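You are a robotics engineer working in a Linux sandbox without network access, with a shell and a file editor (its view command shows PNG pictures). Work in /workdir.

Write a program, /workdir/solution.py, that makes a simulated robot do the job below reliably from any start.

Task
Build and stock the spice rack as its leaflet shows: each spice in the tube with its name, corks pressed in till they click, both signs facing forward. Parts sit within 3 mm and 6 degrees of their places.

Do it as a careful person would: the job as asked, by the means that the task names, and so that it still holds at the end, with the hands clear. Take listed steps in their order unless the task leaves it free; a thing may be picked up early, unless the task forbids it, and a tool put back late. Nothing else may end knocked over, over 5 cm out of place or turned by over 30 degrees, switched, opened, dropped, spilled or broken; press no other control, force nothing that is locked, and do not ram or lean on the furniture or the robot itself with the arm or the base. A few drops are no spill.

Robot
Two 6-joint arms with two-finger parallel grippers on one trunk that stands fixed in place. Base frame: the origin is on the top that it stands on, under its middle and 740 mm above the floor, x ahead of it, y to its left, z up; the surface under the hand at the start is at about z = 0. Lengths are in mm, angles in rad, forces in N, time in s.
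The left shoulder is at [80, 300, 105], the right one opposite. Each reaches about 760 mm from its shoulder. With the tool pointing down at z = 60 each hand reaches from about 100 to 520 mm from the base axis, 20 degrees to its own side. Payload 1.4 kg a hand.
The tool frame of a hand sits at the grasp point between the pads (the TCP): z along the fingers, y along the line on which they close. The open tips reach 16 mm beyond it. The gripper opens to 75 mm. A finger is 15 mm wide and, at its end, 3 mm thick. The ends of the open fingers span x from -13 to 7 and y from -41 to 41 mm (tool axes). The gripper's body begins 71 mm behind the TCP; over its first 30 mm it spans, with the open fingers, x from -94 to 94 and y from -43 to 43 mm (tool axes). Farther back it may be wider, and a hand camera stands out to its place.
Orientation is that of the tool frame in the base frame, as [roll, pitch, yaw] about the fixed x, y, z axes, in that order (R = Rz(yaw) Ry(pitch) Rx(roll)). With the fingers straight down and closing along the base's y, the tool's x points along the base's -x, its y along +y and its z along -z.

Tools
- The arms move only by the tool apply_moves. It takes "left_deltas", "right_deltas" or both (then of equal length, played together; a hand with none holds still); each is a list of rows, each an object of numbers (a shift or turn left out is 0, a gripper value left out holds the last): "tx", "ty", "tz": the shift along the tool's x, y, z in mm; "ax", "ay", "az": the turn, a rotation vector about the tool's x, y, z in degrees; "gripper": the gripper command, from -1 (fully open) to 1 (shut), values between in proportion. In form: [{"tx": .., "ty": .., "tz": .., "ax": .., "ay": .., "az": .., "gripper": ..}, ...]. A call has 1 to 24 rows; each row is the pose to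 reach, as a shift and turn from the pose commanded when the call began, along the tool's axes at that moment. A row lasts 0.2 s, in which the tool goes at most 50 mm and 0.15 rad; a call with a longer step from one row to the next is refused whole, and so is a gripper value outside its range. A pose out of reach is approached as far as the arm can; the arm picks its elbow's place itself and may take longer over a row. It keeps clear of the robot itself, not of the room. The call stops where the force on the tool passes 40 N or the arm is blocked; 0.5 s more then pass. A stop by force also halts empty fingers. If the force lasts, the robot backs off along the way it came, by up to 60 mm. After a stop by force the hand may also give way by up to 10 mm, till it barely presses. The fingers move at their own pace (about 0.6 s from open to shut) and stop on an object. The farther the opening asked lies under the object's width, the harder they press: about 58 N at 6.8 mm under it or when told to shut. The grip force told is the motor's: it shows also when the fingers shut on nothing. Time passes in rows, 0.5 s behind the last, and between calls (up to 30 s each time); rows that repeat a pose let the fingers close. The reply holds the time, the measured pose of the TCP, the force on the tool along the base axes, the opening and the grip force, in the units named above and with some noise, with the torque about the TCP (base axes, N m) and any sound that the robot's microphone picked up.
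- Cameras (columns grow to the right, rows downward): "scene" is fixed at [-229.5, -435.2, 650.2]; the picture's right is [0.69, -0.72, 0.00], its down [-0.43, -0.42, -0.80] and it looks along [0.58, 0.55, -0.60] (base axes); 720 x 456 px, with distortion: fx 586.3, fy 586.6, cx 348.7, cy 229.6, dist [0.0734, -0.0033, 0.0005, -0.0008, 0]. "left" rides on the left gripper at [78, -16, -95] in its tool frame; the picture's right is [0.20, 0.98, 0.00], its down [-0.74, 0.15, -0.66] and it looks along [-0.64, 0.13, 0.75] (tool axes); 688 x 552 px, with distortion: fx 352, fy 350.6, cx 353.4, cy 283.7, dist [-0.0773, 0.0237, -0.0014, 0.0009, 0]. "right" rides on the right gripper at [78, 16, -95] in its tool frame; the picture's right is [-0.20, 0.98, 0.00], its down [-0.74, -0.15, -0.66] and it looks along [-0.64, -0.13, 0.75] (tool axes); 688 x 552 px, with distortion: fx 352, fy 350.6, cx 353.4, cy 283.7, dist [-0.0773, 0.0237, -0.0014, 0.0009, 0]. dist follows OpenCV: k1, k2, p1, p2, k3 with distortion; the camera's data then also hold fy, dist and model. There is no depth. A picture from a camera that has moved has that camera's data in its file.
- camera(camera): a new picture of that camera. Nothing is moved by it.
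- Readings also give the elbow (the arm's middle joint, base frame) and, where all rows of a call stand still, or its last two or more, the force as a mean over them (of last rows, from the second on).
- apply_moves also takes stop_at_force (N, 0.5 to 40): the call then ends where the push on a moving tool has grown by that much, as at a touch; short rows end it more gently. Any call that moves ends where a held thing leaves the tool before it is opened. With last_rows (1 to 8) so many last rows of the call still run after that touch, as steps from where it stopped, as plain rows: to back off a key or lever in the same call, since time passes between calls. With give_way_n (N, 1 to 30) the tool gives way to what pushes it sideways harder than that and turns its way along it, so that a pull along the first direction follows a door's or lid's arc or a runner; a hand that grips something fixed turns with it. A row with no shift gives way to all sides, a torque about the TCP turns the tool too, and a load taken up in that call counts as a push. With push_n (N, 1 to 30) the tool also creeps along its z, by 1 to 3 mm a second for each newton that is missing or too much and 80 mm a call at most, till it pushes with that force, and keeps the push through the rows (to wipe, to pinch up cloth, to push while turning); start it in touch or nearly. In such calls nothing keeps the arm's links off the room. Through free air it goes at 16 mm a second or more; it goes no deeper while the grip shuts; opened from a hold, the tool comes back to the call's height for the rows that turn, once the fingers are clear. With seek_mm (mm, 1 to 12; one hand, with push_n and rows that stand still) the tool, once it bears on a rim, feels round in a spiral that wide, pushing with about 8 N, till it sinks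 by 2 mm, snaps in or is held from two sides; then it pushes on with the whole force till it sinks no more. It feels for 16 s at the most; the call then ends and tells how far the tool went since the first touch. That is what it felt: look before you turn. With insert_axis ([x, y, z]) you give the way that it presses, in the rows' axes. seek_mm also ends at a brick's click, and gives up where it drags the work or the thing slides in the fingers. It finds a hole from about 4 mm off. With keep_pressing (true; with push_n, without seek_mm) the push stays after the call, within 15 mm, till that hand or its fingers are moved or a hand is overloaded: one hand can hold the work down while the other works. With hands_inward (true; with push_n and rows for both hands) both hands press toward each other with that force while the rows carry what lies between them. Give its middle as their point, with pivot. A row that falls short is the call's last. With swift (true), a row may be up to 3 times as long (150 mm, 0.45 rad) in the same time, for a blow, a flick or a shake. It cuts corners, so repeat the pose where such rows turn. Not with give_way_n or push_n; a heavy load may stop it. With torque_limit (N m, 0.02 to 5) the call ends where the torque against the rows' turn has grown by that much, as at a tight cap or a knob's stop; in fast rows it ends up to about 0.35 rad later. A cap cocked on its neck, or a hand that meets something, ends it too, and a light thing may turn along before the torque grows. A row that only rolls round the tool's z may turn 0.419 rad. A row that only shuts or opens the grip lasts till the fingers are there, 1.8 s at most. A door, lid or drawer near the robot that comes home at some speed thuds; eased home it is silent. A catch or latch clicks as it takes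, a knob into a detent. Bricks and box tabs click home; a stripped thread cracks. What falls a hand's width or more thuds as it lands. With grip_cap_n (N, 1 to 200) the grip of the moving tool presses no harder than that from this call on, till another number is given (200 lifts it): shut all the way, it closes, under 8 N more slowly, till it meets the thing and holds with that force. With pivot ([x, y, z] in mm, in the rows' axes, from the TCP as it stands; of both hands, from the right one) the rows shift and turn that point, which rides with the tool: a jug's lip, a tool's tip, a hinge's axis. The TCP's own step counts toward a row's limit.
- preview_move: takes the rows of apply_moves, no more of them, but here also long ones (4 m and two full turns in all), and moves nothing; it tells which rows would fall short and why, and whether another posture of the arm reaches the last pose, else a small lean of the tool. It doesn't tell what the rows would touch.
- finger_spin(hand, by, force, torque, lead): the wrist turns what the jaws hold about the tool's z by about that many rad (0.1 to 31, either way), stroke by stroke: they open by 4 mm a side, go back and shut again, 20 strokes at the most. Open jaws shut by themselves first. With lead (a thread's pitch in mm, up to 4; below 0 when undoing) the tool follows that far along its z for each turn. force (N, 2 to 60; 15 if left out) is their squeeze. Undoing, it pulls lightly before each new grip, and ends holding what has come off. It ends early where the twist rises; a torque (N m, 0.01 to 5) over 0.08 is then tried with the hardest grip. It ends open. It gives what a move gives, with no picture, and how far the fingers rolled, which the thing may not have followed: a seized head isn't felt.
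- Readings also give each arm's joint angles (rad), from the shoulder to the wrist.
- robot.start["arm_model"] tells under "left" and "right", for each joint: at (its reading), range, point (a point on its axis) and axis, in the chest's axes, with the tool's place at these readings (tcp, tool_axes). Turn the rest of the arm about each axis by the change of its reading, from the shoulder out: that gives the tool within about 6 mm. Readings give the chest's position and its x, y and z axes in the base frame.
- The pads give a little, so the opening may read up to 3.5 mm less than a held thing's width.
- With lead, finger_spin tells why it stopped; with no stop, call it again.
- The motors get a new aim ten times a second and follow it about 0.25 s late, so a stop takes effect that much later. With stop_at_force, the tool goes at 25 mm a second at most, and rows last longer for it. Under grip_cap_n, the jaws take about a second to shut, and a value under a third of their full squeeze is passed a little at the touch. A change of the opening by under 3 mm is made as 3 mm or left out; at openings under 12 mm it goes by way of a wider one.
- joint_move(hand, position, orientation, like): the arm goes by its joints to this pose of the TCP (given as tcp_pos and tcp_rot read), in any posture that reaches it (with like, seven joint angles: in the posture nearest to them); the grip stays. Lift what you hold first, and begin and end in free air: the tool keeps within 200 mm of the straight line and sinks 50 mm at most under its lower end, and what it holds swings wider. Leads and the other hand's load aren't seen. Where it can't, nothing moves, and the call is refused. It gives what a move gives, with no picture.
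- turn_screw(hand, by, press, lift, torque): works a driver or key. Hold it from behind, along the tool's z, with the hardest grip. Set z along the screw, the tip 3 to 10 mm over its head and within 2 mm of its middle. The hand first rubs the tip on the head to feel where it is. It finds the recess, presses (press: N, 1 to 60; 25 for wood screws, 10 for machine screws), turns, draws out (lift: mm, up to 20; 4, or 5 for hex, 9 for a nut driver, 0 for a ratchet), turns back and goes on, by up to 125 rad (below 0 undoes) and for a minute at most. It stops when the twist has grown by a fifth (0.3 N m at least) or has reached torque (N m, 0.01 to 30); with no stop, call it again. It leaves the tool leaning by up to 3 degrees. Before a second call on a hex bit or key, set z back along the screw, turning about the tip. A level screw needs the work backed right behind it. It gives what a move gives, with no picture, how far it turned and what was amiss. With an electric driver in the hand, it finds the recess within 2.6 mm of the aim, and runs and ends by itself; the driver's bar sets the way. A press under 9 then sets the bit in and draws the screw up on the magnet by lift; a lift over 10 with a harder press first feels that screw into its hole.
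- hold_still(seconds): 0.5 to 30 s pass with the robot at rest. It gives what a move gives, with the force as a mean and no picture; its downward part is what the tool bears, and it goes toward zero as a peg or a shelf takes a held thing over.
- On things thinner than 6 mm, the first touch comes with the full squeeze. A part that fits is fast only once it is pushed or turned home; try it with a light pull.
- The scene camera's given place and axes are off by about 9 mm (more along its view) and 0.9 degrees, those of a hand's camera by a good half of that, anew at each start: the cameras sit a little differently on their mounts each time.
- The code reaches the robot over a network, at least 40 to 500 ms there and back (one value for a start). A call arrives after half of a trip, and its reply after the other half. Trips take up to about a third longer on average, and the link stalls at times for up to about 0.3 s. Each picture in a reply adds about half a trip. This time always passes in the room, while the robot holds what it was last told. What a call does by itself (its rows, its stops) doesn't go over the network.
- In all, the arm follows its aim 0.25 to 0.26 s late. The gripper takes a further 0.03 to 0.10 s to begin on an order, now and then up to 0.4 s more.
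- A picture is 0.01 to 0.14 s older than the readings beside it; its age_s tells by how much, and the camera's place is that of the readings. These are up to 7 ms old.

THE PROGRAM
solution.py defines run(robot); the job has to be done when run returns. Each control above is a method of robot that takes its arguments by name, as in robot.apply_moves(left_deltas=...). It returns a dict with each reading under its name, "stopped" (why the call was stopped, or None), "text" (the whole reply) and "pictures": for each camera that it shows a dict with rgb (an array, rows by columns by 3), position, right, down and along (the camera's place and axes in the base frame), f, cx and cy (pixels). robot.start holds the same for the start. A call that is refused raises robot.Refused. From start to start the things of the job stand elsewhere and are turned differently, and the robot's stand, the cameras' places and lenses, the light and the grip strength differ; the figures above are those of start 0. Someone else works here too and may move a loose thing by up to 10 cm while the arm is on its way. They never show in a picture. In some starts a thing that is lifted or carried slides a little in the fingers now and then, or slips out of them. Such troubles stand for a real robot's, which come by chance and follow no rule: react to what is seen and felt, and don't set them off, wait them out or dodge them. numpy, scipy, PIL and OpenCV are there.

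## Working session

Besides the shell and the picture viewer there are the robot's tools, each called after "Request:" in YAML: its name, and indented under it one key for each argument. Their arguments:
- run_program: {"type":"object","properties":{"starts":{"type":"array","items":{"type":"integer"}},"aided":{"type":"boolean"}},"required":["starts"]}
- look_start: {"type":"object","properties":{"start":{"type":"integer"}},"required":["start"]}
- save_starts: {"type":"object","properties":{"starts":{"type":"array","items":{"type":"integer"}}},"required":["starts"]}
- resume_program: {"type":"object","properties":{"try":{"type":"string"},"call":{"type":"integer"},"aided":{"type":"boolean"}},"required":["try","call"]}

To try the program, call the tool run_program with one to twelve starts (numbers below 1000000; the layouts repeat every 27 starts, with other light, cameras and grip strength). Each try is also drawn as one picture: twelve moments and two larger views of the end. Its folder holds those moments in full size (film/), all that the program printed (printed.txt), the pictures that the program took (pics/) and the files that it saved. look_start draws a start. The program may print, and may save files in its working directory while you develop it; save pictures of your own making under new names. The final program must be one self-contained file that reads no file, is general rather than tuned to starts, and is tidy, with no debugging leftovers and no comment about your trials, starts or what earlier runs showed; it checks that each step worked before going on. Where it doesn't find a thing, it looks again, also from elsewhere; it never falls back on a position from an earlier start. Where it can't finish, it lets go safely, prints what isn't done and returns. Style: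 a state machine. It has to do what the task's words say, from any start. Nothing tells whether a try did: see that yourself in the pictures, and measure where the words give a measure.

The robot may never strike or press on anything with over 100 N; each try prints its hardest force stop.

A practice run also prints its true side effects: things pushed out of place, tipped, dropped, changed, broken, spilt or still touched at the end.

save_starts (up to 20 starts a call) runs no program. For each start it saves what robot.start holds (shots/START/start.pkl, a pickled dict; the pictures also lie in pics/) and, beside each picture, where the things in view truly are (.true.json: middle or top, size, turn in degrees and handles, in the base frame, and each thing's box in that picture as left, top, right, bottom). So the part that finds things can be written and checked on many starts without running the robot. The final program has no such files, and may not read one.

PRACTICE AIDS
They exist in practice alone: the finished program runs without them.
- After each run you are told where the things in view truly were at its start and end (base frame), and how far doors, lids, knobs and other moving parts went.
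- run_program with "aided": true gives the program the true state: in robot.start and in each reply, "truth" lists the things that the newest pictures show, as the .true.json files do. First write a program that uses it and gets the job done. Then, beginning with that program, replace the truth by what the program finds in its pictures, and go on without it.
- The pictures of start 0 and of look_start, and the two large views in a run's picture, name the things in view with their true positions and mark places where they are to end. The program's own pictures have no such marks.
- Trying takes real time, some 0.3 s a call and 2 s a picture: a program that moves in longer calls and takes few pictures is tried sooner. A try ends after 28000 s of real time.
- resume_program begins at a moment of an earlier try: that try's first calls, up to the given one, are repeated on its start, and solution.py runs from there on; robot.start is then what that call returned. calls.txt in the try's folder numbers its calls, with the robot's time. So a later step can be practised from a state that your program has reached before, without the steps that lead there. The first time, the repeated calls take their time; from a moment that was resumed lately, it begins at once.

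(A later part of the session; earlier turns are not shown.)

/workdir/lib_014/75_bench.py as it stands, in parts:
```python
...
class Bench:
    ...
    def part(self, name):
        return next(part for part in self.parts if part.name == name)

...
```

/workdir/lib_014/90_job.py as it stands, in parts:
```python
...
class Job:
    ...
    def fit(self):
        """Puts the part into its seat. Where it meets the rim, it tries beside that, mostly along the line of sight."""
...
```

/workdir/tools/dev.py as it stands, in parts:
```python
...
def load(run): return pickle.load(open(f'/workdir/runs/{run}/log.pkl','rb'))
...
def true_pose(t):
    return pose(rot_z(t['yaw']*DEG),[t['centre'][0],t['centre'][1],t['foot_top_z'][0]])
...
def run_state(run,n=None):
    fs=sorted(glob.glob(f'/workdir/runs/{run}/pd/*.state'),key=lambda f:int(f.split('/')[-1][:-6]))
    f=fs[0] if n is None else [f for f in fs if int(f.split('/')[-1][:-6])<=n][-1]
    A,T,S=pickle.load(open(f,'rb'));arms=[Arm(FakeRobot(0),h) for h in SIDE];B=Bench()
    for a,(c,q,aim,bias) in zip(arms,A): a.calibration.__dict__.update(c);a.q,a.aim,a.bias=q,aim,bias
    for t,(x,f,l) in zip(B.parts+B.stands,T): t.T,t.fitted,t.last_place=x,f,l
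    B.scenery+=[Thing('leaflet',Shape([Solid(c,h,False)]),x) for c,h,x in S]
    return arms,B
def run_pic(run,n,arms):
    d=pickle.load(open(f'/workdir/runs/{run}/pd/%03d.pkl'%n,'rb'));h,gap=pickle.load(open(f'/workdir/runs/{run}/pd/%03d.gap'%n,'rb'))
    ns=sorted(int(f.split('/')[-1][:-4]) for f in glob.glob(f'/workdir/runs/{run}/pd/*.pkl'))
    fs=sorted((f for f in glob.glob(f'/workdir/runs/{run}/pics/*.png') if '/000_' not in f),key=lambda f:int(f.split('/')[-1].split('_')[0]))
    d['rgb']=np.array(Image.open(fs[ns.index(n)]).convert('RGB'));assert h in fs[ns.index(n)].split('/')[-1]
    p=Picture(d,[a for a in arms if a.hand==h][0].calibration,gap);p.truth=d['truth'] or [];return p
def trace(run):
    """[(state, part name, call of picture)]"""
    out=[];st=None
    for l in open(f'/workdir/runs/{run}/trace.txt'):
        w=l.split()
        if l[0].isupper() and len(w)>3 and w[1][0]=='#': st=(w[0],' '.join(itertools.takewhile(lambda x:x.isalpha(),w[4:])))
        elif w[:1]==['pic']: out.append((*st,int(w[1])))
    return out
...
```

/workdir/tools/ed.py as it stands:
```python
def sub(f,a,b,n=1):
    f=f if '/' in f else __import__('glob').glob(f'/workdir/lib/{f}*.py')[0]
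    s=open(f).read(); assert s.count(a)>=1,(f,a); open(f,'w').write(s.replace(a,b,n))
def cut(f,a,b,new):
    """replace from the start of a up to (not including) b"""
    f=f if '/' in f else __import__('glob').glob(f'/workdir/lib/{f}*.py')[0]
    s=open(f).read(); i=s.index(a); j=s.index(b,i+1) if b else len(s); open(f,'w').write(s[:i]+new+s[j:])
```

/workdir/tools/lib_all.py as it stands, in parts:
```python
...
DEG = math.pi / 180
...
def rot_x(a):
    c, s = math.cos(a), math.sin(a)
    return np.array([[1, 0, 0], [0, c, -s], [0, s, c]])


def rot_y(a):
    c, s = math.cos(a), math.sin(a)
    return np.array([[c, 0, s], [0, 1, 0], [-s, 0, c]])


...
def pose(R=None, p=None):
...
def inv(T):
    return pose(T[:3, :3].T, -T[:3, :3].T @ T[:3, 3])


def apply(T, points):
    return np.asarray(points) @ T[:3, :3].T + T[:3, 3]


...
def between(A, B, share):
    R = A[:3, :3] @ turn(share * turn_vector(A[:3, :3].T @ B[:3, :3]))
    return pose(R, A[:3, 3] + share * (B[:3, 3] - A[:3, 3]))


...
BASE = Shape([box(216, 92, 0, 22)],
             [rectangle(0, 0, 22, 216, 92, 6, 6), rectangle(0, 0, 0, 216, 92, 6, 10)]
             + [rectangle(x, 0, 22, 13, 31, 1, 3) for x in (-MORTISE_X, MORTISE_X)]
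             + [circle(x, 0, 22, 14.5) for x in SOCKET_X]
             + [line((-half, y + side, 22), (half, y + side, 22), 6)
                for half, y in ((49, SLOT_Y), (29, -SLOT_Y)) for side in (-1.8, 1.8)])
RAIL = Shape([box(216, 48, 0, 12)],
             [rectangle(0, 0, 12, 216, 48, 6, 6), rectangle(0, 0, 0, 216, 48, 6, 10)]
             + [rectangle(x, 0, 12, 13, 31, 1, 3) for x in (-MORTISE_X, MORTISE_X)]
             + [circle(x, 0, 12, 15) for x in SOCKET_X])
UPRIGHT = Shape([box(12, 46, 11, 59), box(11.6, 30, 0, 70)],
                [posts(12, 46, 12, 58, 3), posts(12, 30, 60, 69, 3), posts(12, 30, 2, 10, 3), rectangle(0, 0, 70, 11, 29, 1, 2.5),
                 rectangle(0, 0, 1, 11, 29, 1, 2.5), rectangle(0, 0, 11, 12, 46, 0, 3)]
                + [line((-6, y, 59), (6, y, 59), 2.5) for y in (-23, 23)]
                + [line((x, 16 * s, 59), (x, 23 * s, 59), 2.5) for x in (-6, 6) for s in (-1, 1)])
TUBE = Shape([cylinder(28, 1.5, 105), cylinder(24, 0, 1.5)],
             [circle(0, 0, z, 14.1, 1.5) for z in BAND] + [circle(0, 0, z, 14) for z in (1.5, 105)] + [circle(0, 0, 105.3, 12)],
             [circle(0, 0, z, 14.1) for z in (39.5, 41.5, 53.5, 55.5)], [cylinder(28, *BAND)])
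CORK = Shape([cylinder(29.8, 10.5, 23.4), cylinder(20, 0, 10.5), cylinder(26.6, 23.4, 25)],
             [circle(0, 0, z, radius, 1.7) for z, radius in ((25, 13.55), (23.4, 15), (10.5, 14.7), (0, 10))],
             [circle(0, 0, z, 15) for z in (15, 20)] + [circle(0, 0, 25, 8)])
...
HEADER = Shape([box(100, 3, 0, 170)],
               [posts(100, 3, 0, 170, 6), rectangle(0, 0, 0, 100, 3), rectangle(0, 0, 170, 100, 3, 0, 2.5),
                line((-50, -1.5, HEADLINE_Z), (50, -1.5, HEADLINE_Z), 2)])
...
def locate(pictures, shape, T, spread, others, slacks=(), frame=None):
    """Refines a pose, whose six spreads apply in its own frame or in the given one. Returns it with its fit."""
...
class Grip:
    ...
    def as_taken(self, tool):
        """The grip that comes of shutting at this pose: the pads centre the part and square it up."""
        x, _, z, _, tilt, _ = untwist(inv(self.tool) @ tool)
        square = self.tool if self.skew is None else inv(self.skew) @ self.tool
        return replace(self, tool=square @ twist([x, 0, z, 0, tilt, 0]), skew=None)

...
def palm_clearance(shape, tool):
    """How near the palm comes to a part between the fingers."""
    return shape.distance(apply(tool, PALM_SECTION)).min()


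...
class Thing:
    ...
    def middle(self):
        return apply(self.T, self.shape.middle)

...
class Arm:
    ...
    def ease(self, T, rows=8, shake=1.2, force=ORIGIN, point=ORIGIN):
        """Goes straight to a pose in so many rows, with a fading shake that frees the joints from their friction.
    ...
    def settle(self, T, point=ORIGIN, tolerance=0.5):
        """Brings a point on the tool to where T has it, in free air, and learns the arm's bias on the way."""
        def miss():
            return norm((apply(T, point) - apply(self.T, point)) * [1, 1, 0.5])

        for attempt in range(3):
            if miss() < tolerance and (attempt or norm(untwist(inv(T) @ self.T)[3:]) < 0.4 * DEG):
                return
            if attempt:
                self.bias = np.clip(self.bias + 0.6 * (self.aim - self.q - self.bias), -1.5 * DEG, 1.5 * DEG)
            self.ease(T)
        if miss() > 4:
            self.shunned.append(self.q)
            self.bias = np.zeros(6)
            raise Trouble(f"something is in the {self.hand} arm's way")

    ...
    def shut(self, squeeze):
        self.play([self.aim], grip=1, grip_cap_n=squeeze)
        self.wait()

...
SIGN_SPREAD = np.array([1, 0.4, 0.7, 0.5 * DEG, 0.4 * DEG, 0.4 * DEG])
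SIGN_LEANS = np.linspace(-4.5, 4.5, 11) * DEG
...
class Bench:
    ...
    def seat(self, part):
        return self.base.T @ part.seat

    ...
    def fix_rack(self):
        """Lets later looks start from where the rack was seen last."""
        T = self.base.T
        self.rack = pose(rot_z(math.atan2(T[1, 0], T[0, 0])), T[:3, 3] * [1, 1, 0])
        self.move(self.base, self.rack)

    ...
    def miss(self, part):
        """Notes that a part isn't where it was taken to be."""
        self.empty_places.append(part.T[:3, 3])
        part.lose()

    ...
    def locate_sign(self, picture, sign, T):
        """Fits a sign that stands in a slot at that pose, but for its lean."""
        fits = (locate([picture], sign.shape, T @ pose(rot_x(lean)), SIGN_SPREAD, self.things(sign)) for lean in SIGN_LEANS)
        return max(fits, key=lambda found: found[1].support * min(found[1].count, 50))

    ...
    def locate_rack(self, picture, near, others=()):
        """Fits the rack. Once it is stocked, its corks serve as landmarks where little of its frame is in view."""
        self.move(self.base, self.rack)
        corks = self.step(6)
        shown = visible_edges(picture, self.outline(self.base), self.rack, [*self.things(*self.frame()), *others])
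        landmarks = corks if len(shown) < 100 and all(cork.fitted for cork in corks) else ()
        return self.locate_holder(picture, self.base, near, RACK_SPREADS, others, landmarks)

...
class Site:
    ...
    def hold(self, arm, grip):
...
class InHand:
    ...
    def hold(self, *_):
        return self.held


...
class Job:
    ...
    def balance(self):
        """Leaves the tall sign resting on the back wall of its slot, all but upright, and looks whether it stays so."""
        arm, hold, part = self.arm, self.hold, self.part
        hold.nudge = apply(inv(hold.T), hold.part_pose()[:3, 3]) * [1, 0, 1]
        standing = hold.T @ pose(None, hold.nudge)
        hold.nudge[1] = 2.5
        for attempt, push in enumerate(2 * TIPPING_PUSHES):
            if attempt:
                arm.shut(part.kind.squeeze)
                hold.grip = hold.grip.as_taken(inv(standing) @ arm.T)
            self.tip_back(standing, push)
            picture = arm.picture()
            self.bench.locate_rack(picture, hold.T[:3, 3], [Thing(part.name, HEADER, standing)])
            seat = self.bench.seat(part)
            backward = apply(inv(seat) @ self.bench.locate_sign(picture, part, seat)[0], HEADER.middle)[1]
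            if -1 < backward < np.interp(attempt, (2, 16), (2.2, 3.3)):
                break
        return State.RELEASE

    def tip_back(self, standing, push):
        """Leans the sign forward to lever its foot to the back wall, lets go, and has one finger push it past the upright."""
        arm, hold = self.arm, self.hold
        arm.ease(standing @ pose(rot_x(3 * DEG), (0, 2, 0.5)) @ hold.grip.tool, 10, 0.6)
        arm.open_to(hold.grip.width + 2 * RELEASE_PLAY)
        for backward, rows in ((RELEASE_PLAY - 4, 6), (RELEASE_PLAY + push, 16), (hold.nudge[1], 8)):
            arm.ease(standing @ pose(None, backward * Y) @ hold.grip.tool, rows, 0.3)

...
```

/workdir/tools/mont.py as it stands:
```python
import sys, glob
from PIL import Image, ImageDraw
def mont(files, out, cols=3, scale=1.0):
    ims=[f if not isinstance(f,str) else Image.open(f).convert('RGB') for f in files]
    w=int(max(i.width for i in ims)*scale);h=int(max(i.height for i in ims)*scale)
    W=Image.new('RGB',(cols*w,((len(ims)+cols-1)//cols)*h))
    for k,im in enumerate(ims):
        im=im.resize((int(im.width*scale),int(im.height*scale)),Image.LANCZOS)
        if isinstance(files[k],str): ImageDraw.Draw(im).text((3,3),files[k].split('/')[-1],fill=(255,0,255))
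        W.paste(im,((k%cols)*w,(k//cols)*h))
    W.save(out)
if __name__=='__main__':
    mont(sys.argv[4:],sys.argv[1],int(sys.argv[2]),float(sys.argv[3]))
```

```bash
cd /workdir
cat > tools/hb3.py <<'E'
from dev import *
out=[]
for run in sys.argv[1:]:
    tr=trace(run)
    pics=[(s,n) for s,p,n in tr if s=='BALANCE']
    if not pics: continue
    arms,B=run_state(run,pics[0][1]);part=B.parts[-1];part.T=None;B.fix_rack()
    for s,n in pics[:8]:
        p=run_pic(run,n,arms);B.locate_rack(p,apply(B.rack,part.seat[:3,3]),[Thing('h',HEADER,B.rack@part.seat)])
        b=[t for t in p.truth if t['name']=='rack base'];h=[t for t in p.truth if t['name']=='header sign']
        true=apply(inv(true_pose(b[0])),np.array(h[0]['centre'])) if b and h else np.full(3,np.nan)
        p.clear=None;out.append((run,n,p,B.seat(part),[Thing(t.name,t.shape,t.T) for t in B.things() if t.shape in(BASE,RAIL,UPRIGHT,TUBE,CORK)],abs(true[1])-35))
pickle.dump(out,open('/tmp/hb3_%s.pkl'%sys.argv[1],'wb'))
E
tools/par tools/hb3.py $(cd runs; ls -d 03[012]_* | grep -v 178) ; cat > tools/hb4.py <<'E'
from dev import *
D=pickle.load(open(sorted(glob.glob('/tmp/hb3_*.pkl'))[int(sys.argv[1])],'rb'))
def best(fits): return max(fits,key=lambda f:f[1].support*min(f[1].count,50))
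S2=np.array([1.5,.5,1,.7*DEG,.4*DEG,.4*DEG])
for run,n,p,T,things,true in D:
    o='%s %d %.1f'%(run,n,true)
    for name,f in (('cur',lambda:best(locate([p],HEADER,T@pose(rot_x(l)),SIGN_SPREAD,things) for l in SIGN_LEANS)),
                   ('21',lambda:best(locate([p],HEADER,T@pose(rot_x(l)),SIGN_SPREAD,things) for l in np.linspace(-5,5,25)*DEG)),
                   ('srch',lambda:best(locate([p],HEADER,T@pose(rot_x(l)),SIGN_SPREAD,things,(3,)) for l in SIGN_LEANS))):
        t=time.time();F,fit=f();o+=' | %.1f %.2f %d %.1f'%(apply(inv(T)@F,HEADER.middle)[1],fit.support,fit.count,time.time()-t)
    print(o,flush=True)
E
tools/par tools/hb4.py 0 1 > /tmp/hb4.txt; wc -l /tmp/hb4.txt; awk '$6<0.6 || ($5-$15)^2>0.5 || ($5-$10)^2>0.5' /tmp/hb4.txt; awk '{a+=$6;b+=$11;c+=$16;n++}END{print a/n,b/n,c/n}' /tmp/hb4.txt
```

```text
93 /tmp/hb4.txt
030_start135 591 1.7 | 0.3 0.48 92 0.1 | 1.9 0.83 89 0.2 | 1.9 0.83 89 0.2
030_start149 529 4.0 | 6.7 0.41 89 0.1 | 7.6 0.43 90 0.2 | 5.1 0.63 93 0.2
030_start149 537 3.0 | 5.5 0.44 89 0.1 | 3.9 0.76 92 0.2 | 3.9 0.77 92 0.2
030_start149 553 -4.0 | -2.9 0.44 89 0.1 | -3.2 0.76 89 0.2 | -3.2 0.78 89 0.2
032_start176 547 nan | 4.1 0.55 93 0.1 | 2.6 0.55 95 0.2 | 2.4 0.74 95 0.2
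032_start176 563 nan | 1.3 0.35 89 0.1 | 4.6 0.53 92 0.2 | 4.3 0.74 92 0.2
032_start176 587 nan | 5.4 0.37 89 0.1 | 5.9 0.73 87 0.2 | 5.9 0.73 87 0.2
032_start176 595 nan | 3.9 0.38 90 0.1 | 6.1 0.55 89 0.2 | 6.0 0.55 89 0.2
032_start176 603 nan | 0.5 0.53 89 0.1 | 0.5 0.59 87 0.2 | 0.3 0.82 89 0.2
0.75957 0.786237 0.805591
```

```bash
cd /workdir && cat > /tmp/t.py <<'E'
from dev import *
for run in sys.argv[1:]:
    tr=trace(run);bal=[n for s,p,n in tr if s=='BALANCE'];
    if not bal: continue
    ch=[n for s,p,n in tr if s=='CHECK' and n>bal[-1]]
    if not ch: continue
    arms,B=run_state(run,bal[0]);part=B.parts[-1];part.T=None;B.fix_rack()
    P=[run_pic(run,n,arms) for n in (bal[0],bal[-1],ch[0])];B.locate_rack(P[1],apply(B.rack,part.seat[:3,3]),[Thing('h',HEADER,B.rack@part.seat)])
    G=[inv(B.seat(part))@p.T@inv(p.calibration.mount) for p in P]
    c=[palm_clearance(HEADER,between(G[1],G[2],k/10)) for k in range(11)]
    print(run,len(bal),G[0][:3,3].round(),G[1][:3,3].round(),'z',G[1][:3,2].round(2),'x',G[1][:3,0].round(1),'exit',(G[2]-G[1])[:3,3].round(),'palm %.0f %.0f'%(c[0],min(c)),flush=True)
E
tools/par /tmp/t.py $(cd runs; ls -d 03[12]_* | grep -v 178) | sort
```

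```text
031_start137 9 [ -2.   3. 136.] [ -3.   4. 139.] z [ 0.66  0.01 -0.75] x [-0.7  0.  -0.7] exit [-10.  -1.  65.] palm 12 12
031_start139 6 [  2.   4. 139.] [ -2.   4. 132.] z [-0.88 -0.   -0.48] x [ 0.5 -0.  -0.9] exit [73.  0. 39.] palm 5 5
031_start140 2 [  5.   3. 119.] [  6.   3. 119.] z [-0.  0. -1.] x [ 1. -0. -0.] exit [-69.   1.   9.] palm 16 16
031_start142 6 [  3.   5. 134.] [  2.   5. 134.] z [-0.66 -0.   -0.75] x [ 0.8 -0.  -0.7] exit [51.  1. 59.] palm 9 9
031_start143 1 [  3.   4. 145.] [  3.   4. 145.] z [-0.77 -0.01 -0.64] x [ 0.6  0.  -0.8] exit [64. -1. 52.] palm 15 15
031_start145 1 [  6.   4. 141.] [  6.   4. 141.] z [-0.87 -0.01 -0.5 ] x [ 0.5 -0.  -0.9] exit [72.  1. 45.] palm 15 15
031_start146 2 [  1.   3. 136.] [ -1.   3. 143.] z [-0.94  0.   -0.33] x [ 0.3 -0.  -0.9] exit [79. -1. 21.] palm 10 10
031_start147 2 [  5.   3. 142.] [  4.   2. 143.] z [-0.77 -0.   -0.64] x [ 0.6  0.  -0.8] exit [65.  0. 53.] palm 14 14
031_start150 2 [ -1.   2. 142.] [ -1.   1. 143.] z [ 0.87  0.01 -0.49] x [-0.5 -0.  -0.9] exit [-73.  -1.  44.] palm 11 11
031_start153 8 [  5.   3. 115.] [  5.   4. 106.] z [-0.    0.01 -1.  ] x [ 1.  0. -0.] exit [-68.  -0.   7.] palm 3 3
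031_start154 3 [ -1.   3. 140.] [ -1.   4. 141.] z [ 0.76  0.   -0.64] x [-0.6 -0.  -0.8] exit [-65.  -0.  56.] palm 11 11
031_start181 2 [  2.   4. 142.] [  2.   5. 143.] z [-0.77 -0.01 -0.64] x [ 0.6 -0.  -0.8] exit [64.  1. 53.] palm 13 13
032_start162 1 [  7.   2. 139.] [  7.   2. 139.] z [-0.86 -0.   -0.51] x [ 0.5 -0.  -0.9] exit [74. -0. 45.] palm 14 14
032_start163 1 [ -1.   3. 142.] [ -1.   3. 142.] z [ 0.64 -0.   -0.77] x [-0.8 -0.  -0.6] exit [-48.  -0.  58.] palm 15 15
032_start168 1 [  7.   2. 136.] [  7.   2. 136.] z [-0.53  0.   -0.85] x [ 0.9 -0.  -0.5] exit [80.  1. -1.] palm 15 15
032_start175 1 [ -1.   3. 139.] [ -1.   3. 139.] z [ 0.76  0.01 -0.65] x [-0.6 -0.  -0.8] exit [-21.  -1.  57.] palm 10 10
032_start176 8 [  5.   2. 119.] [  8.   2. 114.] z [ 0.17 -0.   -0.99] x [1.  0.  0.2] exit [111.  -0.  31.] palm 3 3
032_start179 5 [  7.   4. 143.] [ -0.   3. 144.] z [-0.76  0.01 -0.65] x [ 0.6 -0.  -0.8] exit [63. -1. 49.] palm 12 12
032_start183 1 [ -0.   2. 138.] [ -0.   2. 138.] z [ 0.86  0.01 -0.51] x [-0.5  0.  -0.9] exit [-33.  -1.  57.] palm 8 8
032_start185 1 [ -3.   3. 117.] [ -3.   3. 117.] z [-0.01 -0.01 -1.  ] x [-1. -0.  0.] exit [70.  1.  9.] palm 14 14
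032_start187 2 [  5.   4. 143.] [  5.   4. 144.] z [-0.89  0.   -0.46] x [ 0.5 -0.  -0.9] exit [73.  0. 40.] palm 15 15
```

```bash
cd /workdir && cat > /tmp/e1.py <<'E'
from ed import *
sub('90','''            if attempt:
                arm.shut(part.kind.squeeze)
                hold.grip = hold.grip.as_taken(inv(standing) @ arm.T)
            self.tip_back(standing, push)
''','''            if attempt:
                arm.shut(part.kind.squeeze)
            self.tip_back(standing, push)
''')
sub('90','''            backward = apply(inv(seat) @ self.bench.locate_sign(picture, part, seat)[0], HEADER.middle)[1]
            if -1 < backward < np.interp(attempt, (2, 16), (2.2, 3.3)):
''','''            T, fit = self.bench.locate_sign(picture, part, seat)
            if fit.support > 0.5 and 0.5 < apply(inv(seat) @ T, HEADER.middle)[1] < np.interp(attempt, (2, 16), (2.2, 3.3)):
''')
sub('90','''        arm.ease(standing @ pose(rot_x(3 * DEG), (0, 2, 0.5)) @ hold.grip.tool, 10, 0.6)
''','''        arm.ease(standing @ pose(rot_x(3 * DEG), (0, 2, 0.5)) @ hold.grip.as_taken(inv(standing) @ arm.T).tool, 10, 0.6)
''')
sub('75','''        fits = (locate([picture], sign.shape, T @ pose(rot_x(lean)), SIGN_SPREAD, self.things(sign)) for lean in SIGN_LEANS)
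''','''        others = self.things(sign)
        fits = (locate([picture], sign.shape, T @ pose(rot_x(lean)), SIGN_SPREAD, others, (3,)) for lean in SIGN_LEANS)
''')
E
PYTHONPATH=tools python /tmp/e1.py; cat > tools/hb5.py <<'E'
from dev import *
import lib_all
for run in sys.argv[1:]:
    tr=trace(run);pics=[(s,n) for s,p,n in tr if s=='INSPECT'][:3]
    if not pics: continue
    arms,B=run_state(run,pics[0][1]);B.fix_rack();o=run
    for s,n in pics:
        p=run_pic(run,n,arms);B.locate_rack(p,np.mean([x.middle() for x in B.parts[1:]],0))
        for part in B.parts[-1:]:
            T,fit=B.locate_sign(p,part,part.T);o+=' | %.2f %3d %4.1f %4.1f'%(fit.support,fit.count,*apply(inv(part.T)@T,part.shape.middle)[:2])
            G,f2=B.locate_sign(p,part,part.T@pose(rot_y(25*DEG),(10,0,20)));o+=' (%.2f)'%f2.support
        b=[t for t in p.truth if t['name']=='rack base'];h=[t for t in p.truth if t['name']=='header sign']
    if b and h: o+='  true %.1f'%(abs(apply(inv(true_pose(b[0])),np.array(h[0]['centre']))[1])-35)
    print(o,flush=True)
E
tools/par tools/hb5.py $(cd runs; ls -d 03[12]_* | grep -v 178) | sort
```

```text
031_start137 | 0.93  91  0.2  3.6 (0.18) | 0.85 154  0.6  3.0 (0.21) | 0.81 179  0.6  3.0 (0.22)  true 1.1
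031_start139 | 0.95 113  0.1  2.4 (0.24) | 0.95 162  0.2  2.6 (0.31) | 0.96  99  0.7  3.2 (0.23)  true 2.3
031_start140 | 0.82 109 -0.9  3.3 (0.20) | 0.87 104  0.3  3.2 (0.21) | 0.92  84  0.3  2.7 (0.28)  true 1.0
031_start142 | 0.83 178  1.4  3.2 (0.23) | 0.79 180  0.9  2.5 (0.29) | 0.75 180  1.1  2.6 (0.43)  true 2.0
031_start143 | 0.76 177 -0.6  2.3 (0.30) | 0.84 136  0.2  2.9 (0.34) | 0.77 134  0.4  2.9 (0.42)  true 1.5
031_start145 | 0.90 145 -1.0  3.7 (0.19) | 0.86 147  1.0  4.8 (0.30) | 0.65 179 -0.4  2.3 (0.33)  true 2.1
031_start146 | 0.86  76  0.2  2.3 (0.33) | 0.88   4  0.1 -5.4 (0.08) | 0.82 124  1.1  3.4 (0.25)  true 2.0
031_start147 | 0.85 169  0.7  2.9 (0.25) | 0.84  77  1.2  4.3 (0.29) | 0.67   9 -0.0  1.3 (0.43)  true 1.0
031_start150 | 0.82 164  1.4  3.1 (0.24) | 0.76 180  0.5  2.0 (0.37) | 0.89 123  0.9  2.6 (0.24)  true 1.0
031_start153 | 0.86  93  0.5 -1.4 (0.30) | 0.87  46  0.4 -1.4 (0.34) | 0.88 154 -0.4 -0.0 (0.34)  true -2.0
031_start154 | 0.73 172  1.2  2.9 (0.28) | 0.90 101  1.2  2.8 (0.22) | 0.70 178  1.0  2.3 (0.33)  true 3.0
031_start181 | 0.77  96  0.3  4.3 (0.32) | 0.80 165  0.3  3.5 (0.32) | 0.83 180  0.4  3.5 (0.34)  true 3.0
032_start162 | 0.95  79  1.0  2.4 (0.22) | 0.90  97  0.2  5.4 (0.16) | 0.96 145  0.8  2.3 (0.24)
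032_start163 | 0.94  24  0.1  1.3 (0.22) | 0.88 139  1.1  2.2 (0.21) | 0.86 178  1.0  2.3 (0.23)
032_start168 | 0.77  40 -0.3  4.3 (0.32) | 0.78 171 -1.2  4.9 (0.18) | 0.76 170 -0.4  5.2 (0.12)
032_start175 | 0.00   0 -0.0  6.7 (0.00) | 0.78 177  1.1  1.7 (0.29) | 0.72 179  2.3  4.2 (0.24)
032_start176 | 0.22  80 -0.3  6.7 (0.78) | 0.36  82  0.9  5.1 (0.47) | 0.39  85  0.1 -1.8 (0.52)
032_start179 | 0.76 144  0.1  5.3 (0.39) | 0.88 119  0.3  5.5 (0.38) | 0.76  32  0.2  3.7 (0.00)
032_start183 | 0.76  46  0.5  0.4 (0.34) | 0.70 103  1.4  2.1 (0.32) | 0.81 131  0.9  1.3 (0.20)
032_start185 | 0.85 158 -0.5  5.6 (0.25) | 0.75  58  0.9  3.6 (0.26) | 0.84 177 -1.0  3.4 (0.31)
032_start187 | 0.89  16  0.5  1.8 (0.39) | 0.91  98 -0.1  2.7 (0.23) | 0.71 143  0.5  1.3 (0.32)
```

```bash
cd /workdir; ls; wc -l lib/*.py
```

```text
lib
lib_014
lib_019
lib_025
lib_028
lib_030
lib_031
lib_old_e3
pics
runs
shots
solution.py
src
start0
tools
trace.txt
view
   220 lib/10_geometry.py
    68 lib/20_hand.py
   149 lib/30_shapes.py
   219 lib/40_vision.py
   194 lib/50_calibrate.py
   231 lib/60_parts.py
   193 lib/65_find.py
   192 lib/70_arm.py
   314 lib/75_bench.py
   435 lib/80_plan.py
   597 lib/90_job.py
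  2812 total
```

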